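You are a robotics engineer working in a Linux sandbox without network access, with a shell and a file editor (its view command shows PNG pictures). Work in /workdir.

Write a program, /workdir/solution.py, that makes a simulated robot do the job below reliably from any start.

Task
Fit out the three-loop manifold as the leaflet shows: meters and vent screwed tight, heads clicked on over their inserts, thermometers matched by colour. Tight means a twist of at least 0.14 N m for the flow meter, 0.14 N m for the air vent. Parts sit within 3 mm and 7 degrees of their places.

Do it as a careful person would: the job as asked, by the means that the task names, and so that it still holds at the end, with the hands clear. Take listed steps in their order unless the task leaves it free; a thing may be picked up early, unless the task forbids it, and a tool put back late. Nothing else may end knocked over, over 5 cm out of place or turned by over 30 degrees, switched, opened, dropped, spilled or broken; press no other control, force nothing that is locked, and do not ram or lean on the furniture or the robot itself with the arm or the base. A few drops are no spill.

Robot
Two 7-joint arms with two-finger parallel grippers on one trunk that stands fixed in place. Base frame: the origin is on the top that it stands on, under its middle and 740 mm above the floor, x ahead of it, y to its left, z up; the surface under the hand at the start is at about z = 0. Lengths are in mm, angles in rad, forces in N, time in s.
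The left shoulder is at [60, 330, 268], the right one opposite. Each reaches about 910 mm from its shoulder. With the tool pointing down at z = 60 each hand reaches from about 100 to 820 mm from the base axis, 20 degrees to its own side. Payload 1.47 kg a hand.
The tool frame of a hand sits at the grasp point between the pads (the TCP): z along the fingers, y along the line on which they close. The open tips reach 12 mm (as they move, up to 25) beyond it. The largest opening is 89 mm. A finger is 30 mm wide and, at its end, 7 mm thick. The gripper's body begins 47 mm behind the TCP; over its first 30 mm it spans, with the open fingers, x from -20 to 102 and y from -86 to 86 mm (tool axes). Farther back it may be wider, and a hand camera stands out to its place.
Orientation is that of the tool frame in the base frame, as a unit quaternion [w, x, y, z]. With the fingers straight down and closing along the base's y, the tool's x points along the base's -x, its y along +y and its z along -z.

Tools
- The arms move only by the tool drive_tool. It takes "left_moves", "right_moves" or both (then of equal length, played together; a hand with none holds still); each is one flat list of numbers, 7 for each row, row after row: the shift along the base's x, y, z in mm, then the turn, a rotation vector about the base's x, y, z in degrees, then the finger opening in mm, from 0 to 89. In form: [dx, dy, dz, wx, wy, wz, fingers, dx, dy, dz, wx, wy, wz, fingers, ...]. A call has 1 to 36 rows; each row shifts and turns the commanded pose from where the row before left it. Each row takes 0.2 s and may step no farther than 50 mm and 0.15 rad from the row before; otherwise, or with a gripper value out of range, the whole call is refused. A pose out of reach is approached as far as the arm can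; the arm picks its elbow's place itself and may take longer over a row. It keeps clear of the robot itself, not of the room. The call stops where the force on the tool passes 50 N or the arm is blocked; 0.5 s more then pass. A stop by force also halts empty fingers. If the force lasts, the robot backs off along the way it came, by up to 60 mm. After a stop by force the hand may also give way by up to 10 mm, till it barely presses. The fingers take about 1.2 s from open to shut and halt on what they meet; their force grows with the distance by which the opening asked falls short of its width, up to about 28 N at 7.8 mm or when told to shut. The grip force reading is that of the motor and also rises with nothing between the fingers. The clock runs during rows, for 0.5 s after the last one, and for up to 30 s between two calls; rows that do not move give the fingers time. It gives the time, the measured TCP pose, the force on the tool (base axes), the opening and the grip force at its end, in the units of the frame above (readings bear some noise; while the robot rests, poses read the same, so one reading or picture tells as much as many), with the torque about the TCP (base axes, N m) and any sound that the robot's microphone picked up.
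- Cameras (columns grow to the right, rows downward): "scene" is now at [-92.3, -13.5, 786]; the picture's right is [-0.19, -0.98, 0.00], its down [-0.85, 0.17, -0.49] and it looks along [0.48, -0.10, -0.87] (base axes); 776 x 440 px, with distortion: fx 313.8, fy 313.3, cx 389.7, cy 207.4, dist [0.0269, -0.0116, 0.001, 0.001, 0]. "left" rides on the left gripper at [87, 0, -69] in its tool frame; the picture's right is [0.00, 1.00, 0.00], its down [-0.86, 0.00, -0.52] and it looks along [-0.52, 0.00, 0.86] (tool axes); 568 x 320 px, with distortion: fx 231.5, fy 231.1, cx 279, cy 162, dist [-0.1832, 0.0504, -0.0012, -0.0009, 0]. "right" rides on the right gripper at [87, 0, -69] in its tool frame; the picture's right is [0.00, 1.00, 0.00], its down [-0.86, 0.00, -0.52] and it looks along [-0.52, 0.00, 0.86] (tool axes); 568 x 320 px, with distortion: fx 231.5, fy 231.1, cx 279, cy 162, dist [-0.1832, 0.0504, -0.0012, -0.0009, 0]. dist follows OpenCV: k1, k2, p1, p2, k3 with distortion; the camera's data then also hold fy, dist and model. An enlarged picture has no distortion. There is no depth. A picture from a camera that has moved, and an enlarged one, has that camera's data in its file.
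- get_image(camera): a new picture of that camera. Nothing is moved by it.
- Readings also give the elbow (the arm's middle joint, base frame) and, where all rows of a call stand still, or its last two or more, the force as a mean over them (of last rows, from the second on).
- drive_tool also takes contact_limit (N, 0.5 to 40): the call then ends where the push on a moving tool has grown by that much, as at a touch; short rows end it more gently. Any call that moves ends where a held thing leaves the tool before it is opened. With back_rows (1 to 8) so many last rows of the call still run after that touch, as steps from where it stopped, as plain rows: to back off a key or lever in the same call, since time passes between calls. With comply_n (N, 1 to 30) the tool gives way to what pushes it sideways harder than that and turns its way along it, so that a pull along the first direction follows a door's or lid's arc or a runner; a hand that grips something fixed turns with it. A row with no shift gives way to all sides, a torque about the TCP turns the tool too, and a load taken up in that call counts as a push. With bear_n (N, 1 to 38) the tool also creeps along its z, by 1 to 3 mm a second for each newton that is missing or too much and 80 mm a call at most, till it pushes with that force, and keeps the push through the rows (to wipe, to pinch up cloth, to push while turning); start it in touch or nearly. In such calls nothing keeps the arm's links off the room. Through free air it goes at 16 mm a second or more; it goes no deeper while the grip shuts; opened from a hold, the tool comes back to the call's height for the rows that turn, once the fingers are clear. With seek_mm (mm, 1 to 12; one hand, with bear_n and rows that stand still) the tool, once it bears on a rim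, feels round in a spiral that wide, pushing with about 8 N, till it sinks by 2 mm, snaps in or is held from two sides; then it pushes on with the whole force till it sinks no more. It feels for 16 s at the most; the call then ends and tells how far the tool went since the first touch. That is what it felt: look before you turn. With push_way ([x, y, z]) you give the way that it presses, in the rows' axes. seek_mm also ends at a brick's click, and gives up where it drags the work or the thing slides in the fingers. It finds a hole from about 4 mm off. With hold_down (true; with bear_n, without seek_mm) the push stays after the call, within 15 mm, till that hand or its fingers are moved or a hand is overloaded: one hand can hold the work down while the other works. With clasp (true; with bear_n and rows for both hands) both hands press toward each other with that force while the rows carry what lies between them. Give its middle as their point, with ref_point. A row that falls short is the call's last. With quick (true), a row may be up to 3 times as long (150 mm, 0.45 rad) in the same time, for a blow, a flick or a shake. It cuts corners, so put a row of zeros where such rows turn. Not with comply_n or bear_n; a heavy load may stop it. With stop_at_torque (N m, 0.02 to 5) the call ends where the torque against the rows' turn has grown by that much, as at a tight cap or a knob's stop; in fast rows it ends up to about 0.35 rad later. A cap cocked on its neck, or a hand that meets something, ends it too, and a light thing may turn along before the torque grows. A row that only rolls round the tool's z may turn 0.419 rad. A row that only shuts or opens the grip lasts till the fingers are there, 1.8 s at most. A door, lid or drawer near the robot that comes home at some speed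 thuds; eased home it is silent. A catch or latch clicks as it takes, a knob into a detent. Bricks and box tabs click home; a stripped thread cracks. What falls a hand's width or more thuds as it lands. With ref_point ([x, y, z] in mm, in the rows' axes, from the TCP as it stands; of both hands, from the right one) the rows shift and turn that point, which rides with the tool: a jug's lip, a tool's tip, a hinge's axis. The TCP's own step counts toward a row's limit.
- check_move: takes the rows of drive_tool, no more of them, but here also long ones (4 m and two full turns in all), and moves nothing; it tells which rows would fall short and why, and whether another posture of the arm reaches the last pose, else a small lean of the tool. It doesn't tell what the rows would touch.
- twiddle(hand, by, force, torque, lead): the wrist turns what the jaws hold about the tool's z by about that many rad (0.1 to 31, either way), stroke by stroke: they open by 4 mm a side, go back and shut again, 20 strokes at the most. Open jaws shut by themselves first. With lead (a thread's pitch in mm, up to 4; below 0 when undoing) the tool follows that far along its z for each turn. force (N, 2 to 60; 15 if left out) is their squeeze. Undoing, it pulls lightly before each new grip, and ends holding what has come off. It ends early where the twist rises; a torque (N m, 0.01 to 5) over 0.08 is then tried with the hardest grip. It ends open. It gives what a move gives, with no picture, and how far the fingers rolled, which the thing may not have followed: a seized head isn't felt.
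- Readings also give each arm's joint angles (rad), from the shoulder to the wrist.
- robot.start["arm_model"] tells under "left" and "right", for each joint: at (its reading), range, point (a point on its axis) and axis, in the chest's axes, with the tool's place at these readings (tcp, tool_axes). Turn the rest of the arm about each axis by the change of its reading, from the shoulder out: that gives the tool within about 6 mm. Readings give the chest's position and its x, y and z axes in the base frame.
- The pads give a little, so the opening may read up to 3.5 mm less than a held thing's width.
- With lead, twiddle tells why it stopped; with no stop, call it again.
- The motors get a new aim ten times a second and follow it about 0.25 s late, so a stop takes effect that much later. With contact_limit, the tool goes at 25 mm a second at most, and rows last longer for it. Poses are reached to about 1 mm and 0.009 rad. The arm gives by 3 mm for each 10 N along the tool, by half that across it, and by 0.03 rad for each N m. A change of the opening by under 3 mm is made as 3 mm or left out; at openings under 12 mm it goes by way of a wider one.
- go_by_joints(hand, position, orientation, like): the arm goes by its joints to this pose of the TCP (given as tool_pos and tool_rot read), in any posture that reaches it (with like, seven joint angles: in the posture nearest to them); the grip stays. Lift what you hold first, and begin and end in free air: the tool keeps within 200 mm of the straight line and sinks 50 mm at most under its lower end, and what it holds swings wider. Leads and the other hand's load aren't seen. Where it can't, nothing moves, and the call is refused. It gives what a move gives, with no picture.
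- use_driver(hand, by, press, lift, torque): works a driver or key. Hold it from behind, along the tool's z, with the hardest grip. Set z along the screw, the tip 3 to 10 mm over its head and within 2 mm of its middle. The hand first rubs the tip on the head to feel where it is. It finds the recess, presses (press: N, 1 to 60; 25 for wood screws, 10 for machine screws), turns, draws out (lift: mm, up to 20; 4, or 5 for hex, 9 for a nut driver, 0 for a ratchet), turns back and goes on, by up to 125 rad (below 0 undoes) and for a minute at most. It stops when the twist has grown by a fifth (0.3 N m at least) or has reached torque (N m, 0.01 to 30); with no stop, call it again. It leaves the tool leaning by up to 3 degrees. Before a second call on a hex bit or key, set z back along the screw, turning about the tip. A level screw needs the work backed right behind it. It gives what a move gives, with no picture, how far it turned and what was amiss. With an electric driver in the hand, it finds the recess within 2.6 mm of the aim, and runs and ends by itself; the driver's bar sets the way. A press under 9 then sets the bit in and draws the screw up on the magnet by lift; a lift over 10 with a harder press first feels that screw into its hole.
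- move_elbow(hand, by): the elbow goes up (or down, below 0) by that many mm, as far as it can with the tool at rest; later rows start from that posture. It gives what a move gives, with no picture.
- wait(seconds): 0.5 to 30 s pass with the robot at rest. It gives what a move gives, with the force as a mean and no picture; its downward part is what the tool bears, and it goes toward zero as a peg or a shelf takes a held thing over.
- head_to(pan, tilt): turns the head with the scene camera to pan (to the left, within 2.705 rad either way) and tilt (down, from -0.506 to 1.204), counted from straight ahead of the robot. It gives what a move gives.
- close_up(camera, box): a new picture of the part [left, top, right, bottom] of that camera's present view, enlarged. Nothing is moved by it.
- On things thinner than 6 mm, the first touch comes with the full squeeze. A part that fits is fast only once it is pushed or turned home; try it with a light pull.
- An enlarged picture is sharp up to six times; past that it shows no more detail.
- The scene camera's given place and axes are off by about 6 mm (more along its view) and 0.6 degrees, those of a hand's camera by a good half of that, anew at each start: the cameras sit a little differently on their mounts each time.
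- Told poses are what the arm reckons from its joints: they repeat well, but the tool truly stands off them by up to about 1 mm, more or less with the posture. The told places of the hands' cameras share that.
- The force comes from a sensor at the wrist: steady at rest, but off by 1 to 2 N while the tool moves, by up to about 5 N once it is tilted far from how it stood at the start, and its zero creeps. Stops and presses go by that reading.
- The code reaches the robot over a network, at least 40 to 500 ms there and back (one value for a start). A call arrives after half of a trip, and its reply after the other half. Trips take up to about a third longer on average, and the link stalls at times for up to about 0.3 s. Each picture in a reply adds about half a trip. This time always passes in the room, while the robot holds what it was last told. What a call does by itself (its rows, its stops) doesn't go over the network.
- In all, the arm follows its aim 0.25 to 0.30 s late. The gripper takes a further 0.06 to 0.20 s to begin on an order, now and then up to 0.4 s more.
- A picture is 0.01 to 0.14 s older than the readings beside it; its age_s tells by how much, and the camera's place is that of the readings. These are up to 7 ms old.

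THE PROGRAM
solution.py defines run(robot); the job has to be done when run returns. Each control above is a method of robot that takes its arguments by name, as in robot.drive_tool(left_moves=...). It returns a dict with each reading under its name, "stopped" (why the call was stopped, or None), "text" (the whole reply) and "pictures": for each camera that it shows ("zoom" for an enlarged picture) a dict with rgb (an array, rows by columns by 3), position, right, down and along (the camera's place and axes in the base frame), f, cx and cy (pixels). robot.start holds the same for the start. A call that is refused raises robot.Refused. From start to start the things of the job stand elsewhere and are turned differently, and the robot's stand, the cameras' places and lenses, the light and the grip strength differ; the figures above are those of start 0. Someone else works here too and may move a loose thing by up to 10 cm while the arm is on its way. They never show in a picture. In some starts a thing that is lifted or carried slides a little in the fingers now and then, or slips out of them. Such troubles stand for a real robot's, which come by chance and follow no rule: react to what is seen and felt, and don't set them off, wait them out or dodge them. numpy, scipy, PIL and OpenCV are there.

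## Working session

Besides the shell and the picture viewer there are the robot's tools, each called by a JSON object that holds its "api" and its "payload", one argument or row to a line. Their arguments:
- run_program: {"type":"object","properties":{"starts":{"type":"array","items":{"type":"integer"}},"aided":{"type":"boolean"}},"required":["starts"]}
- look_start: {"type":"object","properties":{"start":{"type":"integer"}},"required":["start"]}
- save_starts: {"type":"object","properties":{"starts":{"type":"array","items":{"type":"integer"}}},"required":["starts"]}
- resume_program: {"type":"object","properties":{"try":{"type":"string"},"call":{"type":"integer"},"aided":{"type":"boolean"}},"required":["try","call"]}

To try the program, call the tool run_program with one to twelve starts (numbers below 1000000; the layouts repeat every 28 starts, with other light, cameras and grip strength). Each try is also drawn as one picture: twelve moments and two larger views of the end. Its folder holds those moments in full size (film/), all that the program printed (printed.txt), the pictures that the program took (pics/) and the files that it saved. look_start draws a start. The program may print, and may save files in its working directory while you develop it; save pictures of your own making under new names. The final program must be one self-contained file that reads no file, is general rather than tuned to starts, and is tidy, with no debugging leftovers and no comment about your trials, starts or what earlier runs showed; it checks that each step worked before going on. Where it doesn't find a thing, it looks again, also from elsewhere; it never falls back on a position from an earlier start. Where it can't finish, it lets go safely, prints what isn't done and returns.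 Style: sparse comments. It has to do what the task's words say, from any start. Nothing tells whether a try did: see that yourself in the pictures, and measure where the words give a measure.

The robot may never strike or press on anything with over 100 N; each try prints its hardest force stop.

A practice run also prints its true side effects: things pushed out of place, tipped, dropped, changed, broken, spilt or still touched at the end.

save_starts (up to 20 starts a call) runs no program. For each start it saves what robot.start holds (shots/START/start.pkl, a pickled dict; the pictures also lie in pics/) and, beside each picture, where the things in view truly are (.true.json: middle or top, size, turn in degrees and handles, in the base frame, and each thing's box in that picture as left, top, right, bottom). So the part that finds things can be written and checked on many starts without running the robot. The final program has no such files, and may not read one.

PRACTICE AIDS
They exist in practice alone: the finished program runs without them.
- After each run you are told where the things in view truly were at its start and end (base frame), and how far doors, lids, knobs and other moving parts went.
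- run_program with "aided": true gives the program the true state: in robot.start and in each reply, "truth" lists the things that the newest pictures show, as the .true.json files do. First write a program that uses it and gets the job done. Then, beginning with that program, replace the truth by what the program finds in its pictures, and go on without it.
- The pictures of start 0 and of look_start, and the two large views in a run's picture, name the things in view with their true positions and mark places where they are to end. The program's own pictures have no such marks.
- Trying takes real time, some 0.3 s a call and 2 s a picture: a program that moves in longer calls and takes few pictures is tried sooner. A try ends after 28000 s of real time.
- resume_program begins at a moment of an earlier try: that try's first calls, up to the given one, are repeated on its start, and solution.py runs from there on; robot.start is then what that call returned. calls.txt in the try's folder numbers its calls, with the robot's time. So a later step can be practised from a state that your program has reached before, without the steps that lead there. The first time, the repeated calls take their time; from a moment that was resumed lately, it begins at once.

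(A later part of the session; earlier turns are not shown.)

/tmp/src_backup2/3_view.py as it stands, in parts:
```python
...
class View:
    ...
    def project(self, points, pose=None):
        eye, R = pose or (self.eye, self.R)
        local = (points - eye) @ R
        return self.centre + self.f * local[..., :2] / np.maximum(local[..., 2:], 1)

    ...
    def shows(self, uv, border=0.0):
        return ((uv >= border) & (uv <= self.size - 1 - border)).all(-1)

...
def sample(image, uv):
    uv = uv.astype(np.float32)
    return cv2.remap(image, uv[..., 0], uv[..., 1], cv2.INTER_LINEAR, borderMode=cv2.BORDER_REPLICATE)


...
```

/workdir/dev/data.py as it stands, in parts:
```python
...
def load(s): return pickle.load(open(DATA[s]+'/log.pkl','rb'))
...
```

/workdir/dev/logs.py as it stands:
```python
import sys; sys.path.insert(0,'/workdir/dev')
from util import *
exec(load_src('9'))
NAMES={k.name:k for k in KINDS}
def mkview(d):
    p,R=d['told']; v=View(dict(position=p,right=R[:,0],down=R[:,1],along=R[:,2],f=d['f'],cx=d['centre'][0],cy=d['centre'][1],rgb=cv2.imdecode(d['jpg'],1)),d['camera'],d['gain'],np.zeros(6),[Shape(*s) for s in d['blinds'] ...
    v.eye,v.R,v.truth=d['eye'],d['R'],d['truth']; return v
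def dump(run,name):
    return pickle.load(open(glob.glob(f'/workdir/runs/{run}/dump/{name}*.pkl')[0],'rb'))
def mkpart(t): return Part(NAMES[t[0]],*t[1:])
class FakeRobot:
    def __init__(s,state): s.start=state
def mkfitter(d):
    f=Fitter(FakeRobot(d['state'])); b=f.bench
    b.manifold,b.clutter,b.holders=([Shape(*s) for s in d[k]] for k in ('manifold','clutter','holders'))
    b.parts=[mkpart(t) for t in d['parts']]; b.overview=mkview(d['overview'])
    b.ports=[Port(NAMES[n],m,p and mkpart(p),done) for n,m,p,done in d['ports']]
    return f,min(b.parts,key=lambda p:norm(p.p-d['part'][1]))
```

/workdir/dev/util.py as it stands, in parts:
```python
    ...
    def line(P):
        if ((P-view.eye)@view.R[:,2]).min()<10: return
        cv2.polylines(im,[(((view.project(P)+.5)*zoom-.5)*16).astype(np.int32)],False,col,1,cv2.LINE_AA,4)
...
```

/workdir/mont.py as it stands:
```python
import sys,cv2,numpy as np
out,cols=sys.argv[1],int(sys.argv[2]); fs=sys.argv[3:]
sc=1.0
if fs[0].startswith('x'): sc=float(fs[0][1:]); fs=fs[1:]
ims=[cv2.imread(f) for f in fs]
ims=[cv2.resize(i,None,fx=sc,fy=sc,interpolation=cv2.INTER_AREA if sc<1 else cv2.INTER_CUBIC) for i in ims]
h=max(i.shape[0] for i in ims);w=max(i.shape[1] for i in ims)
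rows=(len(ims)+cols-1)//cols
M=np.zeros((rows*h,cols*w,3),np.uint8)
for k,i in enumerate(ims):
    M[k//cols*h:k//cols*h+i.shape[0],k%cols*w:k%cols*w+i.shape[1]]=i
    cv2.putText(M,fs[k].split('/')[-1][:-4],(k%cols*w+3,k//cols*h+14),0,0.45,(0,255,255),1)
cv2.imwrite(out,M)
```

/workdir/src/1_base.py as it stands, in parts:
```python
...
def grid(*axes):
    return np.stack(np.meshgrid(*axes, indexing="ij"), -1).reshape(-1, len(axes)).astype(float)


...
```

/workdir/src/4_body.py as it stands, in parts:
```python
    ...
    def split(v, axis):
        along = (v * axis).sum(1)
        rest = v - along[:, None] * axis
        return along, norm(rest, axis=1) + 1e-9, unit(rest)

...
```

{"api": "resume_program", "payload": {
  "try": "025_start3",
  "call": 367,
  "aided": true
}}

```text
start 3: the program ran to its end; ended at 1069 s after 5 calls; force stops 0; side effects: none; picture: runs/026_start3/film.png
truly, at the start (base frame, mm): valve insert middle [67.0, 96.0, 12.0], turned -33.0 degrees; valve insert middle [178.0, 77.0, 27.0], turned -95.0 degrees; valve insert middle [305.0, 42.0, 15.0], turned -59.0 degrees; blue thermometer middle [311.0, 230.0, 18.0], turned 151.0 degrees; red thermometer middle [305.0, 162.0, 20.0], turned 86.0 degrees; actuator head middle [364.0, -688.0, 20.0], turned 85.0 degrees; flow meter middle [132.0, -529.0, 13.0], turned 126.0 degrees; actuator head middle [188.0, -632.0, 20.0], turned 175.0 degrees; flow meter middle [226.0, -501.0, 14.0], turned 82.0 degrees; actuator head middle [289.0, -661.0, 20.0], turned 70.0 degrees; flow meter middle [323.0, -589.0, 14.0], turned 85.0 degrees; air vent middle [337.0, -489.0, 16.0], turned -173.0 degrees; manifold leaflet middle [500.0, -147.0, 133.0], turned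 -86.0 degrees; meter holder middle [260.0, -545.0, 12.0], turned -90.0 degrees; valve holder middle [181.0, 113.0, 12.0], turned -95.0 degrees
truly, at the end (base frame, mm): valve insert middle [67.0, 96.0, 12.0], turned -33.0 degrees; valve insert middle [178.0, 77.0, 27.0], turned -95.0 degrees; valve insert middle [356.0, 118.0, 12.0], turned -32.0 degrees; blue thermometer middle [311.0, 230.0, 18.0], turned 151.0 degrees; red thermometer middle [305.0, 162.0, 20.0], turned 86.0 degrees; actuator head middle [364.0, -688.0, 20.0], turned 85.0 degrees; flow meter middle [286.0, -310.0, 115.0], turned -28.0 degrees; actuator head middle [188.0, -632.0, 20.0], turned 175.0 degrees; flow meter middle [286.0, -245.0, 115.0], turned 20.0 degrees; actuator head middle [289.0, -661.0, 20.0], turned 70.0 degrees; flow meter middle [286.0, -180.0, 115.0], turned 99.0 degrees; air vent middle [286.0, -373.0, 114.0], turned 93.0 degrees; valve holder middle [181.0, 113.0, 12.0], turned -95.0 degrees; manifold leaflet middle [500.0, -147.0, 133.0], turned -86.0 degrees; staple carton middle [520.0, 250.0, 35.0], turned -78.0 degrees
top [([67.0, 96.0, 12.0], 67), ([178.0, 77.0, 27.0], 0), ([305.0, 42.0, 15.0], 0)]
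1065.8 [304.1, 42.5, 34.5] 36.7 [0.7, 0.9, 0.0] None []
down [([67.0, 96.0, 12.0], 67), ([178.0, 77.0, 27.0], 0), ([356.0, 118.0, 12.0], 90)]
1068.1 [304.2, 42.5, 34.7] 0.0 [0.6, 0.8, 0.2] None []
shut [([67.0, 96.0, 12.0], 67), ([178.0, 77.0, 27.0], 0), ([356.0, 118.0, 12.0], 90)]
```

```bash
cd /workdir && sed -n 48,100p runs/025_start5/log.txt | grep -v "TRAVEL" | cut -c1-270; echo ...; sed -n 150,232p runs/025_start5/log.txt | grep -v "TRAVEL" | cut -c1-220 | grep -v "drive r \[" | head -50
```

```text
 160.7 #95 FIND 2 [269.0, -628.0, 14.0] 0.5s find_95_2
 160.7 #95        flow meter [270.0, -628.0, 14.0] tilt 90 sc 0.73 n2 rest1 err [-0.1, -0.1, -0.0] Ttilt 90
 160.7 #95        actuator head [298.0, -755.0, 20.0] tilt 90 sc 0.61 n2 rest1 err [0.5, 0.3, 0.3] Ttilt 90
 160.7 #95        air vent [316.0, -688.0, 16.0] tilt 90 sc 0.52 n2 rest1 err [-0.1, 0.6, -0.0] Ttilt 90
 160.7 #95 PLAN flow meter 1236 cost 2.9 0.9s 
 160.7 #95 TAKE flow meter [270.0, -628.0, 14.0] tilt 90 sc 0.73 n2 rest1 err [-0.1, -0.1, -0.0] Ttilt 90 arm right cost 2.9 w 28 firm True open 42.0 at [277.6, -627.6, 35.2] tilt 37 set [296.2, -161.1, 112.2] tilt 53
 160.7 #95 HOVER right [278.0, -628.0, 35.0] tilt 37
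 170.2 #100     drive r [0.0, 0.0, 0.0, 0.0, 0.0, 0.0]  -> [277.5, -627.6, 114.3] gap 41.6 F [-0.1, 0.3, -0.1] 
 170.2 #101 LAST flow meter [269.0, -628.0, 14.0] tilt 89 sc 0.69 n0 rest1 err [-0.7, -0.2, -0.0] Ttilt 90 shift [-0.5, -0.1, 0.0] last_101_3
 172.0 #102     drive r [0.1, -0.0, -0.2, 0.1, 0.1, -0.0]  -> [277.5, -627.6, 114.3] gap 41.6 F [-0.1, 0.3, -0.1] 
 178.3 #103     drive r [0.1, -0.0, -79.1, 0.0, 0.0, 0.0] {'contact_limit': 4} -> [277.7, -627.7, 35.8] gap 41.6 F [-0.1, 0.3, 0.5] 
 180.0 #104     drive r [0.0, 0.0, 0.0, 0.0, 0.0, 0.0]  -> [277.6, -627.8, 35.9] gap 27.5 F [-0.2, 0.3, 0.7] 
 184.0 #105     drive r [-0.0, 0.2, 78.2, 0.0, 0.0, 0.0] {'contact_limit': 15} -> [277.9, -627.2, 113.9] gap 27.5 F [0.5, 0.4, -0.5] 
 184.0 #105 SET_IN [285.6, -179.4, 94.5]
 184.0 #106 HOLD flow meter sup [0.64, 0.64, 0.64, 0.42, 0.63, 0.43, 0.31] n 147 dfoot [0.0, 0.0, 0.0] dang 0.0 before err [0.2, 0.2, -0.0] Ttilt 90 after err [0.2, 0.2, -0.0] Ttilt 90 tilt 90.2 hold_106_4
 184.0 #106 HOVER right [296.0, -161.0, 112.0] tilt 53
 188.6 #108     drive r [99.3, 280.9, 53.2, 10.0, 34.7, 58.2]  -> [377.2, -346.2, 167.4] gap 0.0 F [0.2, -0.5, -0.1] ['heard: thud', 'stopped in row 11 (right hand): the held thing left the tool; the commanded pose is now the measured one']
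 188.6 #108 !! travel right the right arm did not get there: stopped in row 11 (right hand): the held thing left the tool; the commanded pose is now the measured one from [-1.063, -0.103, 0.749, 2.316, 0.401, 1.401, -1.349] to [0.734, 0.215, 0.07, 2.029, -0.21, 1.806, -
 188.6 #108 !! hover the right arm did not get there: stopped in row 11 (right hand): the held thing left the tool; the commanded pose is now the measured one
 190.5 #109 !! set_in it slipped out of the fingers
 190.5 #109 !! fetch it slipped out of the fingers
 190.5 #109 RECOVER 
 190.5 #109 FETCH flow meter 1
 198.2 #113     drive r [0.0, 0.0, 0.0, 0.0, 0.0, 0.0]  -> [44.5, -535.6, 210.3] gap 88.8 F [0.5, -0.3, -0.2] 
 202.8 #117 FIND 2 [71.0, -507.0, 14.0] 0.4s find_117_5
 202.8 #117        flow meter [71.0, -507.0, 14.0] tilt 90 sc 0.73 n2 rest1 err [0.1, 0.1, -0.0] Ttilt 90
 202.8 #117 PLAN flow meter 1236 cost inf 0.0s plan_117_6
 202.8 #117 PLAN flow meter 1592 cost 1.2 0.4s 
 202.8 #117 TAKE flow meter [71.0, -507.0, 14.0] tilt 90 sc 0.73 n2 rest1 err [0.1, 0.1, -0.0] Ttilt 90 arm right cost 1.2 w 28 firm True open 42.0 at [69.2, -524.4, 33.0] tilt 15 set [437.5, -437.5, 33.1] tilt 15
 202.8 #117 HOVER right [69.0, -524.0, 33.0] tilt 15
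 212.1 #122     drive r [0.0, 0.0, 0.0, 0.0, 0.0, 0.0]  -> [69.6, -524.5, 113.0] gap 41.9 F [-0.1, -0.2, -0.1] 
 212.1 #123 LAST flow meter [71.0, -507.0, 14.0] tilt 90 sc 0.58 n0 rest1 err [-0.1, 0.2, -0.0] Ttilt 90 shift [-0.2, 0.1, 0.0] last_123_7
 214.0 #124     drive r [-0.6, 0.1, -0.1, 0.1, 0.0, 0.2]  -> [68.6, -524.4, 112.9] gap 41.9 F [0.3, 0.0, 0.0] 
 220.3 #125     drive r [0.4, 0.0, -79.9, 0.0, 0.0, 0.0] {'contact_limit': 4} -> [68.4, -524.2, 31.7] gap 41.9 F [-0.1, 0.1, 0.2] 
 222.2 #126     drive r [0.0, 0.0, 0.0, 0.0, 0.0, 0.0]  -> [68.4, -524.2, 31.9] gap 28.0 F [-0.3, 0.2, 0.2] 
 226.5 #127     drive r [0.1, -0.0, 81.1, 0.0, 0.0, 0.0] {'contact_limit': 15} -> [69.3, -524.5, 112.9] gap 28.0 F [0.1, 0.2, -0.6] 
 226.5 #127 PUT_DOWN 
 226.5 #128 HOLD flow meter sup [0.4, 0.39, 0.4, 0.41, 0.29, 0.28, 0.28] n 120 dfoot [0.0, 0.0, 0.0] dang 0.0 before err [0.1, 0.1, 0.1] Ttilt 90 after err [0.1, 0.1, 0.1] Ttilt 90 tilt 89.6 hold_128_8
 226.5 #128 HOVER right [437.0, -437.0, 33.0] tilt 15
 236.8 #132     drive r [1.4, 0.3, -69.1, 0.2, 0.1, 0.4] {'contact_limit': 5} -> [438.9, -437.7, 55.4] gap 28.0 F [-0.1, -0.2, -0.3] 
 240.7 #133     drive r [-1.4, 0.2, -42.3, 0.0, 0.0, 0.0] {'contact_limit': 3} -> [437.2, -437.2, 31.7] gap 28.0 F [-0.4, 0.1, 0.2] ['stopped in row 15 (right hand): the force on the tool changed by as much as was asked; the commanded pose now ']
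 240.7 #133 LET_GO foot [446.7, -446.8, 13.8]
 242.0 #134     drive r [0.0, 0.0, 0.0, 0.0, 0.0, 0.0]  -> [437.2, -437.2, 31.7] gap 36.5 F [-0.1, 0.2, -0.3] 
 246.6 #135     drive r [0.1, 0.1, 92.5, 0.0, 0.0, 0.0] {'contact_limit': 15} -> [437.3, -437.2, 123.7] gap 36.5 F [-0.3, -0.3, -0.3] 
 246.6 #135 FETCH flow meter 2
 253.2 #139     drive r [0.0, 0.0, 0.0, 0.0, 0.0, 0.0]  -> [389.7, -409.3, 210.0] gap 88.8 F [0.3, 0.4, -0.3] 
...
 437.3 #190 HOLDER [25.0, 115.0, 12.0] 0.53 [269.7, -490.0, 12.0] 83 err [-0.3, 1.0, 0.0] Ttilt 0
 437.3 #190 FIND 2 [196.0, -441.0, 14.0] 0.1s find_190_14
 437.3 #190        flow meter [196.0, -440.0, 14.0] tilt 90 sc 0.72 n2 rest1 err [-0.9, 0.8, -0.1] Ttilt 90
 437.3 #190 PLAN flow meter 1236 cost inf 0.0s plan_190_15
 437.3 #190 PLAN flow meter 1592 cost 2.2 0.3s 
 437.3 #190 TAKE flow meter [196.0, -440.0, 14.0] tilt 90 sc 0.72 n2 rest1 err [-0.9, 0.8, -0.1] Ttilt 90 arm right cost 2.2 w 62 firm False open 76.0 at [196.3, -438.5, 35.0] tilt 30 set [416.5, -433.5, 31.4] tilt 0
 437.3 #190 HOVER right [196.0, -439.0, 35.0] tilt 30
 445.0 #196 LAST flow meter [196.0, -441.0, 14.0] tilt 90 sc 0.72 n0 rest1 err [-0.6, 0.3, 0.0] Ttilt 90 shift [0.4, -0.5, 0.1] last_196_16
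 459.0 #200 PUT_DOWN 
 459.0 #200 HOVER right [417.0, -433.0, 31.0] tilt 0
 474.0 #206 LET_GO foot [448.6, -447.4, 17.5]
 480.1 #208 FETCH flow meter 1
 487.6 #215 HOLDER [25.0, 115.0, 12.0] 0.25 [269.8, -491.5, 12.0] 83 err [-0.2, -0.5, 0.0] Ttilt 0
 487.6 #215 FIND 2 [427.0, -425.0, 18.0] 0.2s find_215_17
 487.6 #215        flow meter [425.0, -427.0, 14.0] tilt 90 sc 0.76 n2 rest1 err [-0.9, 0.3, -0.0] Ttilt 90
 487.6 #215 PLAN flow meter 1236 cost 2.5 0.2s 
 487.6 #215 TAKE flow meter [425.0, -427.0, 14.0] tilt 90 sc 0.76 n2 rest1 err [-0.9, 0.3, -0.0] Ttilt 90 arm right cost 2.5 w 28 firm True open 42.0 at [426.6, -428.2, 33.0] tilt 53 set [299.5, -257.9, 117.8] tilt 37
 487.6 #215 HOVER right [427.0, -428.0, 33.0] tilt 53
 507.4 #225 LAST flow meter [424.0, -427.0, 14.0] tilt 90 sc 0.74 n0 rest1 err [-1.6, -0.4, 0.0] Ttilt 90 shift [-0.7, -0.7, 0.0] last_225_18
 521.4 #229 SET_IN [286.0, -244.4, 94.5]
 521.4 #230 HOLD flow meter sup [0.64, 0.64, 0.64, 0.37, 0.58, 0.64, 0.4] n 146 dfoot [0.0, 0.0, 0.0] dang 0.0 before err [-1.3, -0.5, 0.1] Ttilt 90 after err [-1.3, -0.5, 0.1] Ttilt 90 tilt 89.9 hold_230_19
 521.4 #230 HOVER right [299.0, -258.0, 118.0] tilt 37
 539.0 #239 HOLD flow meter sup [0.49, 0.38, 0.5, 0.37, 0.35, 0.16, 0.18] n 147 dfoot [0.0, 0.0, 0.0] dang 0.0 before err [-0.7, -0.1, 0.5] Ttilt 1 after err [-0.7, -0.1, 0.5] Ttilt 1 tilt 0.0 hold_239_20
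 539.0 #239 ENTER [286.0, -244.4, 94.5]
 546.9 #242 LET_GO foot [285.9, -244.7, 89.1]
 552.3 #244 FASTEN flow meter
 552.3 #244 HOVER right [286.0, -244.0, 122.0] tilt 0
 561.2 #249 FEEL tilt 0
 565.9 #251   = feel 4.0
 646.6 #255     twidd r  {'by': 25, 'force': 15, 'torque': 0.28, 'lead': 1.5} -> [286.0, -245.2, 120.7] gap 41.6 F [-0.3, 0.3, 0.2] ['fingers rolled: 18.448', 'strokes: 8', 'stopped: the twist at the wrist rose to the to
 646.6 #255 FEEL tilt 1
 656.6 #259   = feel -0.6
 658.4 #260 FETCH flow meter 0
 658.4 #260 SEARCH flow meter
 664.1 #264 FIND 1 None 0.0s find_264_21
 667.1 #267 FIND 1 None 0.4s find_267_22
 667.1 #267        actuator head [110.0, -653.0, 20.0] tilt 90 sc 0.73 n1 rest1 err [-1.4, -1.0, 0.1] Ttilt 90
 667.1 #267        actuator head [297.0, -754.0, 20.0] tilt 90 sc 0.68 n1 rest1 err [-0.5, 0.5, 0.1] Ttilt 90
```

```bash
cd /workdir && sed -n 106,111p runs/025_start5/calls.txt; cat > solution.py <<'E'
import numpy as np
def run(robot):
    for k in range(8):
        r = robot.get_image(camera='scene')
        print(r.get('t'), [(t['centre'], t['tilt']) for t in r.get('truth', []) if t['name'] == 'flow meter'])
        r = robot.wait(seconds=0.5); print(r['t'], [l for l in r['text'].split('\n') if 'heard' in l])
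E
sed -n 330,345p runs/025_start2/log.txt | grep -v TRAVEL | cut -c1-250; sed -n 345,356p runs/025_start2/log.txt | grep -v TRAVEL | cut -c1-200
```

```text
106 184.4 s close_up
107 185.3 s check_move
108 188.6 s drive_tool
109 190.5 s wait
110 191.0 s check_move
111 194.2 s drive_tool
1124.1 #399     drive l [0.0, 0.0, 0.0, 0.0, 0.0, 0.0]  -> [244.8, 170.0, 185.9] gap 8.8 F [0.2, 0.1, -1.2] 
1124.1 #399 FEEL tilt 0
1126.8 #400     drive l [-0.6, -0.3, -47.7, 0.0, 0.1, 0.0] {'contact_limit': 4} -> [243.1, 169.4, 138.8] gap 8.8 F [0.2, 0.2, -0.7] 
1130.8 #401     drive l [1.1, 0.3, -28.6, 0.0, 0.0, 0.0] {'contact_limit': 2.5} -> [244.5, 169.0, 120.2] gap 8.8 F [-0.2, 0.4, -0.1] ['stopped in row 15 (left hand): the force on the tool changed by as much as was asked; the commanded pose now l']
1130.8 #401   = feel 4.0
1143.8 #413 PRESS l 34 7.0  Fz [4, 8, 12, 17, 20, 23, 22, 26, 28, 30, 34, -1] lat 5.4 drift 0.9 sunk 3.8 gap 4.1
1143.8 #413 FEEL tilt 0
1145.1 #414     drive l [0.0, 0.0, 21.8, 0.0, 0.0, 0.0]  -> [244.2, 170.4, 137.6] gap 8.0 F [0.1, -0.1, -0.8] ['stopped in row 3 (left hand): the held thing left the tool; the commanded pose is now the measured one']
1146.2 #415     drive l [-0.0, -0.7, 0.6, -0.4, -0.2, 0.0] {'contact_limit': 4} -> [244.3, 169.1, 138.4] gap 8.0 F [0.0, 0.1, -0.9] 
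1150.2 #416     drive l [-0.1, 0.6, -28.2, 0.0, 0.0, 0.0] {'contact_limit': 2.5} -> [244.1, 169.8, 116.8] gap 8.0 F [0.2, 0.3, -0.6] ['stopped in row 16 (left hand): the force on the tool changed by as much as was asked; the commanded pose now l']
1150.2 #416   = feel 0.6
1153.9 #417     drive l [0.1, 0.1, 69.4, 0.0, 0.0, 0.0] {'contact_limit': 15} -> [244.0, 170.2, 186.2] gap 8.0 F [0.3, 0.0, -0.7] 
1153.9 #417 FETCH valve insert 0
1160.0 #421     drive l [0.0, 0.0, 0.0, 0.0, 0.0, 0.0]  -> [328.2, 404.6, 210.9] gap 88.7 F [0.3, -0.3, 0.6] 
1160.0 #421     drive l [0.0, 0.0, 0.0, 0.0, 0.0, 0.0]  -> [328.2, 404.6, 210.9] gap 88.7 F [0.3, -0.3, 0.6] 
1162.5 #425 FIND 2 [359.0, 382.0, 15.0] 0.2s find_425_30
1162.5 #425        valve insert [359.0, 382.0, 15.0] tilt 0 sc 0.60 n2 rest1 err [-0.1, -0.2, -0.0] Ttilt 0
1162.5 #425 PLAN valve insert 488 cost 0.3 1.0s 
1162.5 #425 TAKE valve insert [359.0, 382.0, 15.0] tilt 0 sc 0.60 n2 rest1 err [-0.1, -0.2, -0.0] Ttilt 0 arm left cost 0.3 w 23.2 firm True open 37.2 at [358.9, 381.8, 34.9] tilt 0 set [244.0, 104.7,
1162.5 #425 HOVER left [359.0, 382.0, 35.0] tilt 0
1171.2 #430     drive l [0.0, 0.0, 0.0, 0.0, 0.0, 0.0]  -> [359.3, 382.2, 110.1] gap 37.2 F [-0.1, 0.0, -0.7] 
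1171.2 #431 LAST valve insert [359.0, 381.0, 15.0] tilt 0 sc 0.67 n0 rest1 err [-0.0, -0.6, -0.0] Ttilt 0 shift [0.1, -0.4, -0.0] last_431_31
1172.7 #432     drive l [-0.2, -0.4, -0.1, -0.0, 0.1, -0.1]  -> [359.4, 381.1, 110.2] gap 37.2 F [0.0, 0.0, -0.7] 
1178.8 #433     drive l [-0.3, 0.7, -75.3, 0.0, 0.0, 0.0] {'contact_limit': 4} -> [359.2, 381.6, 34.5] gap 37.2 F [0.0, 0.0, -0.6] 
```

{"api": "resume_program", "payload": {
  "try": "025_start5",
  "call": 108,
  "aided": true
}}

```text
start 5: the program ran to its end; ended at 205 s after 16 calls; force stops 0; side effects: ufh meter2 on the floor; picture: runs/027_start5/film.png
truly, at the start (base frame, mm): valve insert middle [173.0, 73.0, 15.0], turned 113.0 degrees; valve insert middle [265.0, 62.0, 15.0], turned -110.0 degrees; valve insert middle [324.0, 31.0, 15.0], turned 74.0 degrees; blue thermometer middle [102.0, 31.0, 18.0], turned -9.0 degrees; red thermometer middle [238.0, 231.0, 18.0], turned -20.0 degrees; actuator head middle [297.0, -755.0, 20.0], turned 68.0 degrees; flow meter middle [71.0, -507.0, 14.0], turned 173.0 degrees; actuator head middle [213.0, -730.0, 20.0], turned 142.0 degrees; flow meter middle [197.0, -441.0, 14.0], turned -96.0 degrees; actuator head middle [111.0, -652.0, 20.0], turned -3.0 degrees; flow meter middle [270.0, -628.0, 14.0], turned -86.0 degrees; air vent middle [316.0, -689.0, 16.0], turned 38.0 degrees; manifold leaflet middle [498.0, -109.0, 133.0], turned -81.0 degrees; staple carton middle [520.0, 250.0, 35.0], turned -78.0 degrees; meter holder middle [270.0, -491.0, 12.0], turned -97.0 degrees; valve holder middle [240.0, 150.0, 12.0], turned -90.0 degrees
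truly, at the end (base frame, mm): valve insert middle [173.0, 73.0, 15.0], turned 113.0 degrees; valve insert middle [265.0, 62.0, 15.0], turned -110.0 degrees; valve insert middle [324.0, 31.0, 15.0], turned 74.0 degrees; blue thermometer middle [102.0, 31.0, 18.0], turned -9.0 degrees; red thermometer middle [238.0, 231.0, 18.0], turned -20.0 degrees; flow meter middle [71.0, -507.0, 14.0], turned 173.0 degrees; actuator head middle [111.0, -652.0, 20.0], turned -3.0 degrees; air vent middle [316.0, -689.0, 16.0], turned 38.0 degrees; meter holder middle [270.0, -491.0, 12.0], turned -97.0 degrees; manifold leaflet middle [498.0, -109.0, 133.0], turned -81.0 degrees; pipe coil middle [540.0, -650.0, 24.0], turned -90.0 degrees
None [([71.0, -507.0, 14.0], 90), ([197.0, -441.0, 14.0], 90), ([803.0, -427.0, -201.0], 146)]
190.7 ['heard: thud, thud']
None [([71.0, -507.0, 14.0], 90), ([197.0, -441.0, 14.0], 90), ([1414.0, -491.0, -726.0], 92)]
192.7 []
None [([71.0, -507.0, 14.0], 90), ([197.0, -441.0, 14.0], 90), ([1415.0, -491.0, -726.0], 90)]
194.8 []
None [([71.0, -507.0, 14.0], 90), ([197.0, -441.0, 14.0], 90), ([1415.0, -491.0, -726.0], 90)]
196.8 []
None [([71.0, -507.0, 14.0], 90), ([197.0, -441.0, 14.0], 90), ([1415.0, -491.0, -726.0], 90)]
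198.8 []
None [([71.0, -507.0, 14.0], 90), ([197.0, -441.0, 14.0], 90), ([1415.0, -491.0, -726.0], 90)]
200.7 []
None [([71.0, -507.0, 14.0], 90), ([197.0, -441.0, 14.0], 90), ([1415.0, -491.0, -726.0], 90)]
202.7 []
None [([71.0, -507.0, 14.0], 90), ([197.0, -441.0, 14.0], 90), ([1415.0, -491.0, -726.0], 90)]
204.8 []
```

```bash
cd /workdir && cat > solution.py <<'E'
import numpy as np
def run(robot):
    def show(tag):
        r = robot.close_up(camera='left', box=[184, 130, 384, 300])
        T = [(t['centre'], t['tilt']) for t in r.get('truth', []) if t['name'] == 'valve insert']
        print(tag, T)
    def go(rows, **k):
        r = robot.drive_tool(left_moves=rows, **k)
        print(r['t'], r['left_tool_pos'], r['left_finger_gap'], r['left_grip_force'], r['left_ft_force'], r['stopped'], [l for l in r['text'].split('\n') if 'heard' in l])
    show('top')
    go([0, 0, -2, 0, 0, 0, 0] * 9); show('36')
    for k in range(6):
        go([0, 0, -2, 0, 0, 0, 0]); show('')
    go([0, 0, 0, 0, 0, 0, 39.8]); show('open')
E
```

```text
(no output)
```

{"api": "resume_program", "payload": {
  "try": "025_start6",
  "call": 609,
  "aided": true
}}

```text
start 6: the program ran to its end; ended at 1431 s after 17 calls; force stops 0; side effects: ufh insert1 on the floor; picture: runs/028_start6/film.png
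truly, at the start (base frame, mm): valve insert middle [122.0, 150.0, 15.0], turned -89.0 degrees; valve insert middle [208.0, 8.0, 15.0], turned 83.0 degrees; valve insert middle [345.0, 109.0, 15.0], turned -84.0 degrees; blue thermometer middle [190.0, 180.0, 22.0], turned -90.0 degrees; red thermometer middle [270.0, 180.0, 22.0], turned -90.0 degrees; actuator head middle [367.0, -657.0, 20.0], turned 88.0 degrees; flow meter middle [116.0, -476.0, 14.0], turned 0.0 degrees; actuator head middle [274.0, -668.0, 27.0], turned -72.0 degrees; flow meter middle [241.0, -489.0, 14.0], turned -98.0 degrees; actuator head middle [65.0, -640.0, 20.0], turned -149.0 degrees; flow meter middle [285.0, -483.0, 14.0], turned -178.0 degrees; air vent middle [358.0, -502.0, 16.0], turned 95.0 degrees; meter holder middle [260.0, -545.0, 12.0], turned -90.0 degrees; manifold leaflet middle [530.0, -205.0, 133.0], turned -109.0 degrees; valve holder middle [240.0, 150.0, 12.0], turned -90.0 degrees
truly, at the end (base frame, mm): valve insert middle [194.0, -180.0, 80.0], turned -55.0 degrees; valve insert middle [335.0, 321.0, -577.0], turned 14.0 degrees; valve insert middle [194.0, -245.0, 80.0], turned -28.0 degrees; blue thermometer middle [190.0, 180.0, 22.0], turned -90.0 degrees; red thermometer middle [270.0, 180.0, 22.0], turned -90.0 degrees; actuator head middle [367.0, -657.0, 20.0], turned 88.0 degrees; flow meter middle [286.0, -180.0, 115.0], turned 117.0 degrees; actuator head middle [274.0, -668.0, 27.0], turned -72.0 degrees; flow meter middle [286.0, -245.0, 115.0], turned -90.0 degrees; actuator head middle [65.0, -640.0, 20.0], turned -149.0 degrees; flow meter middle [286.0, -310.0, 115.0], turned 15.0 degrees; air vent middle [286.0, -373.0, 114.0], turned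 -31.0 degrees; staple carton middle [520.0, 250.0, 35.0], turned -78.0 degrees; valve holder middle [240.0, 150.0, 12.0], turned -90.0 degrees
top [([194.0, -180.0, 80.0], 0), ([349.0, 401.0, 34.0], 90), ([194.0, -245.0, 80.0], 0)]
1421.7 [347.5, 403.3, 37.4] 30.8 28.0 [0.9, -0.3, -0.5] None []
36 [([194.0, -180.0, 80.0], 0), ([350.0, 401.0, 17.0], 90), ([194.0, -245.0, 80.0], 0)]
1422.9 [347.4, 403.4, 34.6] 30.8 28.4 [0.7, -0.3, -1.2] None []
 [([194.0, -180.0, 80.0], 0), ([350.0, 401.0, 15.0], 90), ([194.0, -245.0, 80.0], 0)]
1424.2 [347.0, 403.2, 33.0] 30.8 27.6 [0.8, -0.4, -0.5] None []
 [([194.0, -180.0, 80.0], 0), ([349.0, 401.0, 12.0], 90), ([194.0, -245.0, 80.0], 0)]
1425.5 [347.2, 403.2, 30.9] 30.8 28.1 [0.9, -0.4, -1.0] None []
 [([194.0, -180.0, 80.0], 0), ([349.0, 401.0, 10.0], 90), ([194.0, -245.0, 80.0], 0)]
1426.8 [347.0, 403.2, 29.8] 30.8 27.7 [0.5, -0.3, -1.0] None []
 [([194.0, -180.0, 80.0], 0), ([349.0, 401.0, 9.0], 90), ([194.0, -245.0, 80.0], 0)]
1428.0 [347.2, 403.2, 27.2] 30.8 28.0 [0.5, 0.2, -1.1] None []
 [([194.0, -180.0, 80.0], 0), ([350.0, 401.0, 7.0], 90), ([194.0, -245.0, 80.0], 0)]
1429.3 [347.3, 403.4, 25.0] 30.8 28.0 [1.0, -0.4, -1.2] None []
 [([194.0, -180.0, 80.0], 0), ([350.0, 401.0, 4.0], 90), ([194.0, -245.0, 80.0], 0)]
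1431.0 [347.3, 403.4, 25.1] 39.6 0.1 [0.6, -0.6, -0.4] None ['heard: thud']
open [([194.0, -180.0, 80.0], 0), ([334.0, 384.0, -615.0], 103), ([194.0, -245.0, 80.0], 0)]
```

```bash
cd /workdir && ls runs/028_start6/pics | head -30; ls runs/028_start6/film; python3 mont.py /tmp/m.png 2 $(ls runs/028_start6/pics/*.png | sed -n '1p;5p;7p;8p')
```

```text
666_zoom.json
666_zoom.png
668_zoom.json
668_zoom.png
670_zoom.json
670_zoom.png
672_zoom.json
672_zoom.png
674_zoom.json
674_zoom.png
676_zoom.json
676_zoom.png
678_zoom.json
678_zoom.png
680_zoom.json
680_zoom.png
682_zoom.json
682_zoom.png
00_0s.png
01_39s.png
02_77s.png
03_119s.png
04_173s.png
05_240s.png
06_347s.png
07_492s.png
08_809s.png
09_1063s.png
10_1243s.png
11_1431s.png
```

View /tmp/m.png

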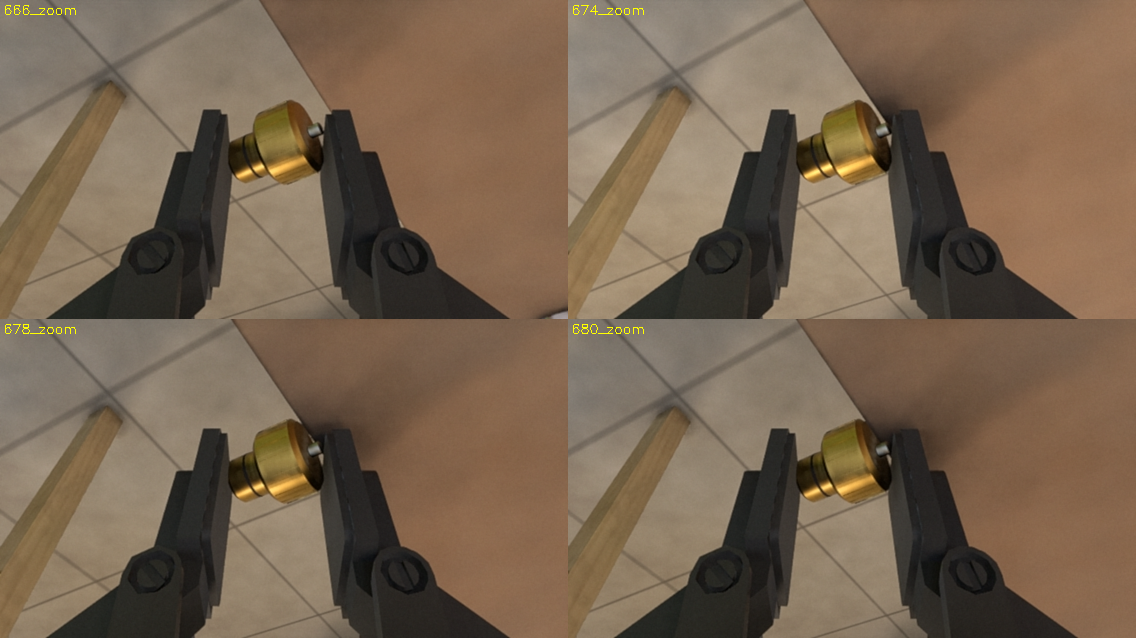

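```bash
cd /workdir && cat > /tmp/t.py <<'E'
exec(open('/workdir/dev/logs.py').read())
import json
ims=[]
for run in ('025_start6','025_start21','025_start5','025_start23','024_start0','024_start22'):
    f=sorted(glob.glob(f'/workdir/runs/{run}/dump/plan_*'))[0]; d=pickle.load(open(f,'rb')); v=mkview(d['overview'])
    c=d['manifold'][0][0]; 
    xs=np.arange(900,-200,-4.); ys=np.arange(1000,-1000,-4.)
    uv=v.project(grid(xs,ys,[0])).reshape(len(xs),len(ys),2)
    im=sample(v.raw,uv); im[~v.shows(uv)]=0
    im=np.ascontiguousarray(im)
    for y in range(-1000,1001,200): cv2.line(im,((1000-y)//4,0),((1000-y)//4,8),(255,255,0)); cv2.putText(im,str(y),((1000-y)//4-12,20),0,.35,(255,255,0))
    for x in range(-200,901,200): cv2.line(im,(0,(900-x)//4),(8,(900-x)//4),(255,255,0)); cv2.putText(im,str(x),(10,(900-x)//4+3),0,.35,(255,255,0))
    cv2.putText(im,run+str(c.round()),(150,265),0,.4,(255,255,0)); ims.append(im)
cv2.imwrite('/tmp/m.png',np.vstack([np.hstack(ims[i:i+2]) for i in (0,2,4)])[...,::-1])
E
python3 /tmp/t.py
```

```text
Traceback (most recent call last):
  File "/tmp/t.py", line 5, in <module>
    f=sorted(glob.glob(f'/workdir/runs/{run}/dump/plan_*'))[0]; d=pickle.load(open(f,'rb')); v=mkview(d['overview'])
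      ~~~~~~~~~~~~~~~~~~~~~~~~~~~~~~~~~~~~~~~~~~~~~~~~~~~~~^^^
IndexError: list index out of range
```

View /tmp/m.png

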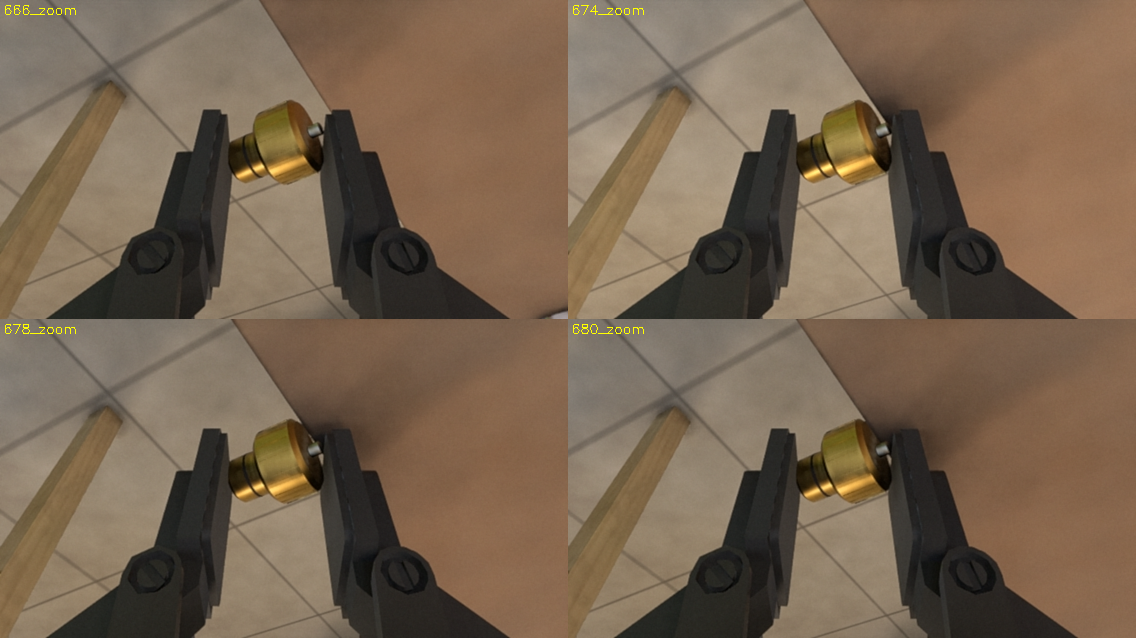

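```bash
cd /workdir && sed -i "s/^for run in .*/for run in [r.split('\/')[-1] for r in sorted(glob.glob('\/workdir\/runs\/02[45]_start*')) if glob.glob(r+'\/dump\/plan_*')][::2][:6]:/" /tmp/t.py && python3 /tmp/t.py
```

```text
Traceback (most recent call last):
  File "/tmp/t.py", line 14, in <module>
    cv2.imwrite('/tmp/m.png',np.vstack([np.hstack(ims[i:i+2]) for i in (0,2,4)])[...,::-1])
                             ~~~~~~~~~^^^^^^^^^^^^^^^^^^^^^^^^^^^^^^^^^^^^^^^^^^
ValueError: all the input array dimensions except for the concatenation axis must match exactly, but along dimension 1, the array at index 0 has size 1000 and the array at index 2 has size 500
```

View /tmp/m.png

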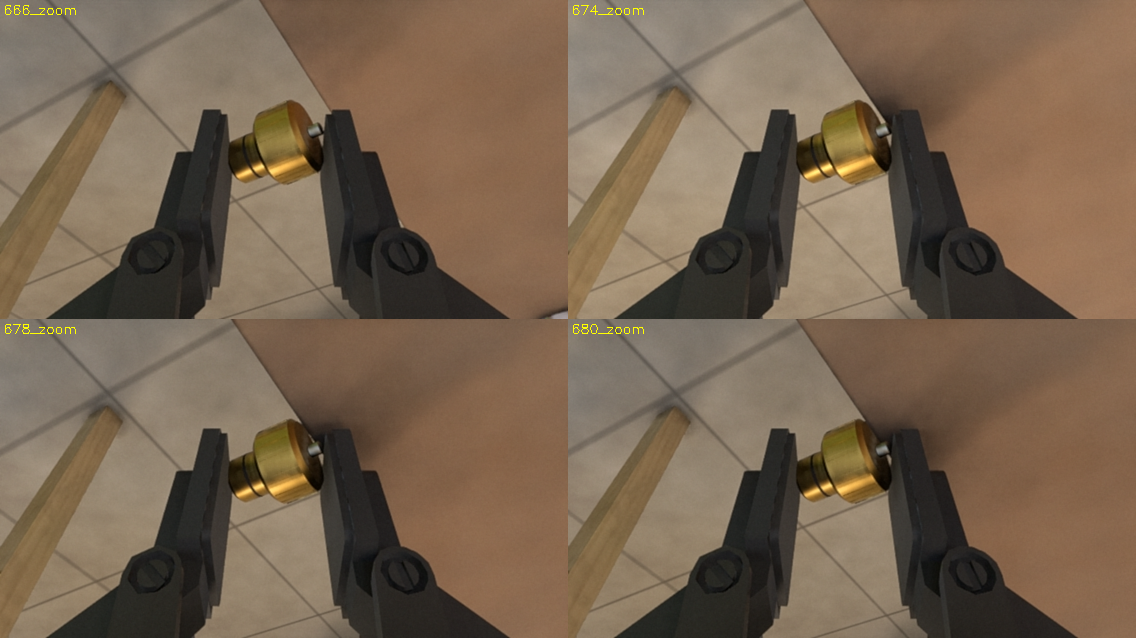

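```bash
cd /workdir && sed -i "s/np.vstack(\[np.hstack(ims\[i:i+2\]) for i in (0,2,4)\])/np.vstack([np.hstack(ims[i:i+2]) for i in (0,2)])/" /tmp/t.py && python3 /tmp/t.py && echo ok
```

```text
ok
```

View /tmp/m.png

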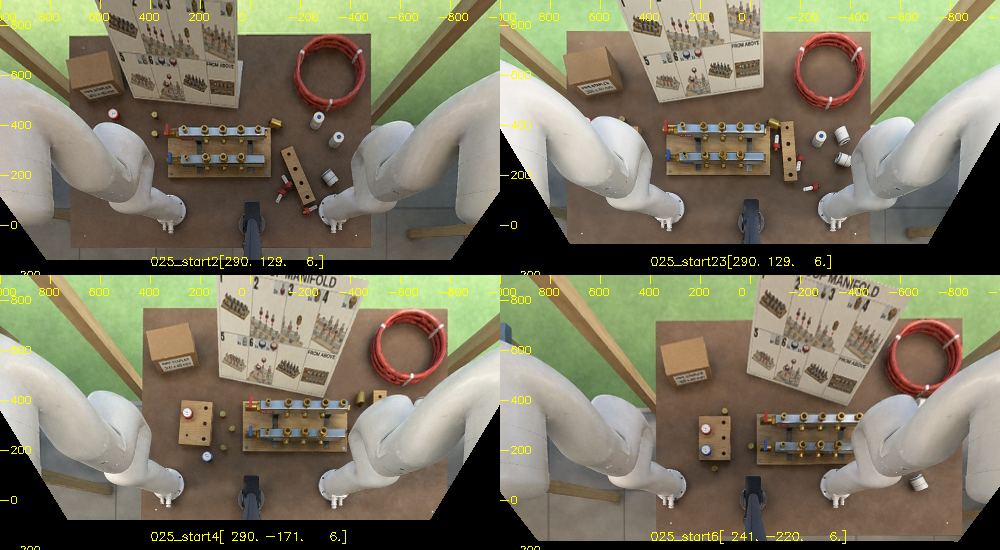

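```bash
cd /workdir; cat > solution.py <<'E'
import numpy as np
def run(robot):
    def show(tag):
        r = robot.close_up(camera='right', box=[184, 130, 384, 300])
        T = [(t['centre'], t['tilt']) for t in r.get('truth', []) if t['name'] == 'flow meter']
        print(tag, T)
    def go(rows, **k):
        r = robot.drive_tool(right_moves=rows, **k)
        print(r['t'], r['right_tool_pos'], r['right_finger_gap'], r['right_grip_force'], r['stopped'], [l for l in r['text'].split('\n') if 'heard' in l])
        return r
    row = [9, 25.5, 4.8, 0.9, 3.15, 5.3, 0]
    for k in range(6):
        r = go(row * 2); show('')
        if r['right_finger_gap'] < 5: break
E
```

```text
(no output)
```

{"api": "resume_program", "payload": {
  "try": "025_start5",
  "call": 107,
  "aided": true
}}

```text
start 5: the program ran to its end; ended at 197 s after 12 calls; force stops 0; side effects: ufh meter2 is still touched; picture: runs/029_start5/film.png
truly, at the start (base frame, mm): valve insert middle [173.0, 73.0, 15.0], turned 113.0 degrees; valve insert middle [265.0, 62.0, 15.0], turned -110.0 degrees; valve insert middle [324.0, 31.0, 15.0], turned 74.0 degrees; blue thermometer middle [102.0, 31.0, 18.0], turned -9.0 degrees; red thermometer middle [238.0, 231.0, 18.0], turned -20.0 degrees; actuator head middle [297.0, -755.0, 20.0], turned 68.0 degrees; flow meter middle [71.0, -507.0, 14.0], turned 173.0 degrees; actuator head middle [213.0, -730.0, 20.0], turned 142.0 degrees; flow meter middle [197.0, -441.0, 14.0], turned -96.0 degrees; actuator head middle [111.0, -652.0, 20.0], turned -3.0 degrees; flow meter middle [270.0, -628.0, 14.0], turned -86.0 degrees; air vent middle [316.0, -689.0, 16.0], turned 38.0 degrees; manifold leaflet middle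 [498.0, -109.0, 133.0], turned -81.0 degrees; staple carton middle [520.0, 250.0, 35.0], turned -78.0 degrees; meter holder middle [270.0, -491.0, 12.0], turned -97.0 degrees; valve holder middle [240.0, 150.0, 12.0], turned -90.0 degrees
truly, at the end (base frame, mm): valve insert middle [173.0, 73.0, 15.0], turned 113.0 degrees; valve insert middle [265.0, 62.0, 15.0], turned -110.0 degrees; valve insert middle [324.0, 31.0, 15.0], turned 74.0 degrees; blue thermometer middle [102.0, 31.0, 18.0], turned -9.0 degrees; red thermometer middle [238.0, 231.0, 18.0], turned -20.0 degrees; flow meter middle [71.0, -507.0, 14.0], turned 173.0 degrees; flow meter middle [197.0, -441.0, 14.0], turned -96.0 degrees; actuator head middle [111.0, -652.0, 20.0], turned -3.0 degrees; flow meter middle [371.0, -332.0, 156.0], turned -13.0 degrees; air vent middle [316.0, -689.0, 16.0], turned 38.0 degrees; manifold leaflet middle [498.0, -109.0, 133.0], turned -81.0 degrees; meter holder middle [270.0, -491.0, 12.0], turned -97.0 degrees; pipe coil middle [540.0, -650.0, 24.0], turned -90.0 degrees
186.7 [295.6, -576.3, 123.6] 27.5 27.3 None []
 [([71.0, -507.0, 14.0], 90), ([197.0, -441.0, 14.0], 90), ([286.0, -578.0, 103.0], 84)]
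188.6 [313.4, -525.7, 133.5] 27.5 27.9 None []
 [([71.0, -507.0, 14.0], 90), ([197.0, -441.0, 14.0], 90), ([302.0, -528.0, 114.0], 78)]
190.7 [331.8, -474.9, 142.8] 27.5 27.5 None []
 [([71.0, -507.0, 14.0], 90), ([197.0, -441.0, 14.0], 90), ([319.0, -479.0, 124.0], 74)]
192.6 [349.3, -423.4, 152.3] 27.5 28.0 None []
 [([71.0, -507.0, 14.0], 90), ([197.0, -441.0, 14.0], 90), ([335.0, -430.0, 135.0], 71)]
194.5 [367.5, -372.7, 161.8] 27.5 27.8 None []
 [([71.0, -507.0, 14.0], 90), ([197.0, -441.0, 14.0], 90), ([353.0, -382.0, 146.0], 69)]
196.6 [386.0, -320.8, 172.1] 27.5 28.2 None []
 [([71.0, -507.0, 14.0], 90), ([197.0, -441.0, 14.0], 90), ([371.0, -332.0, 157.0], 70)]
```

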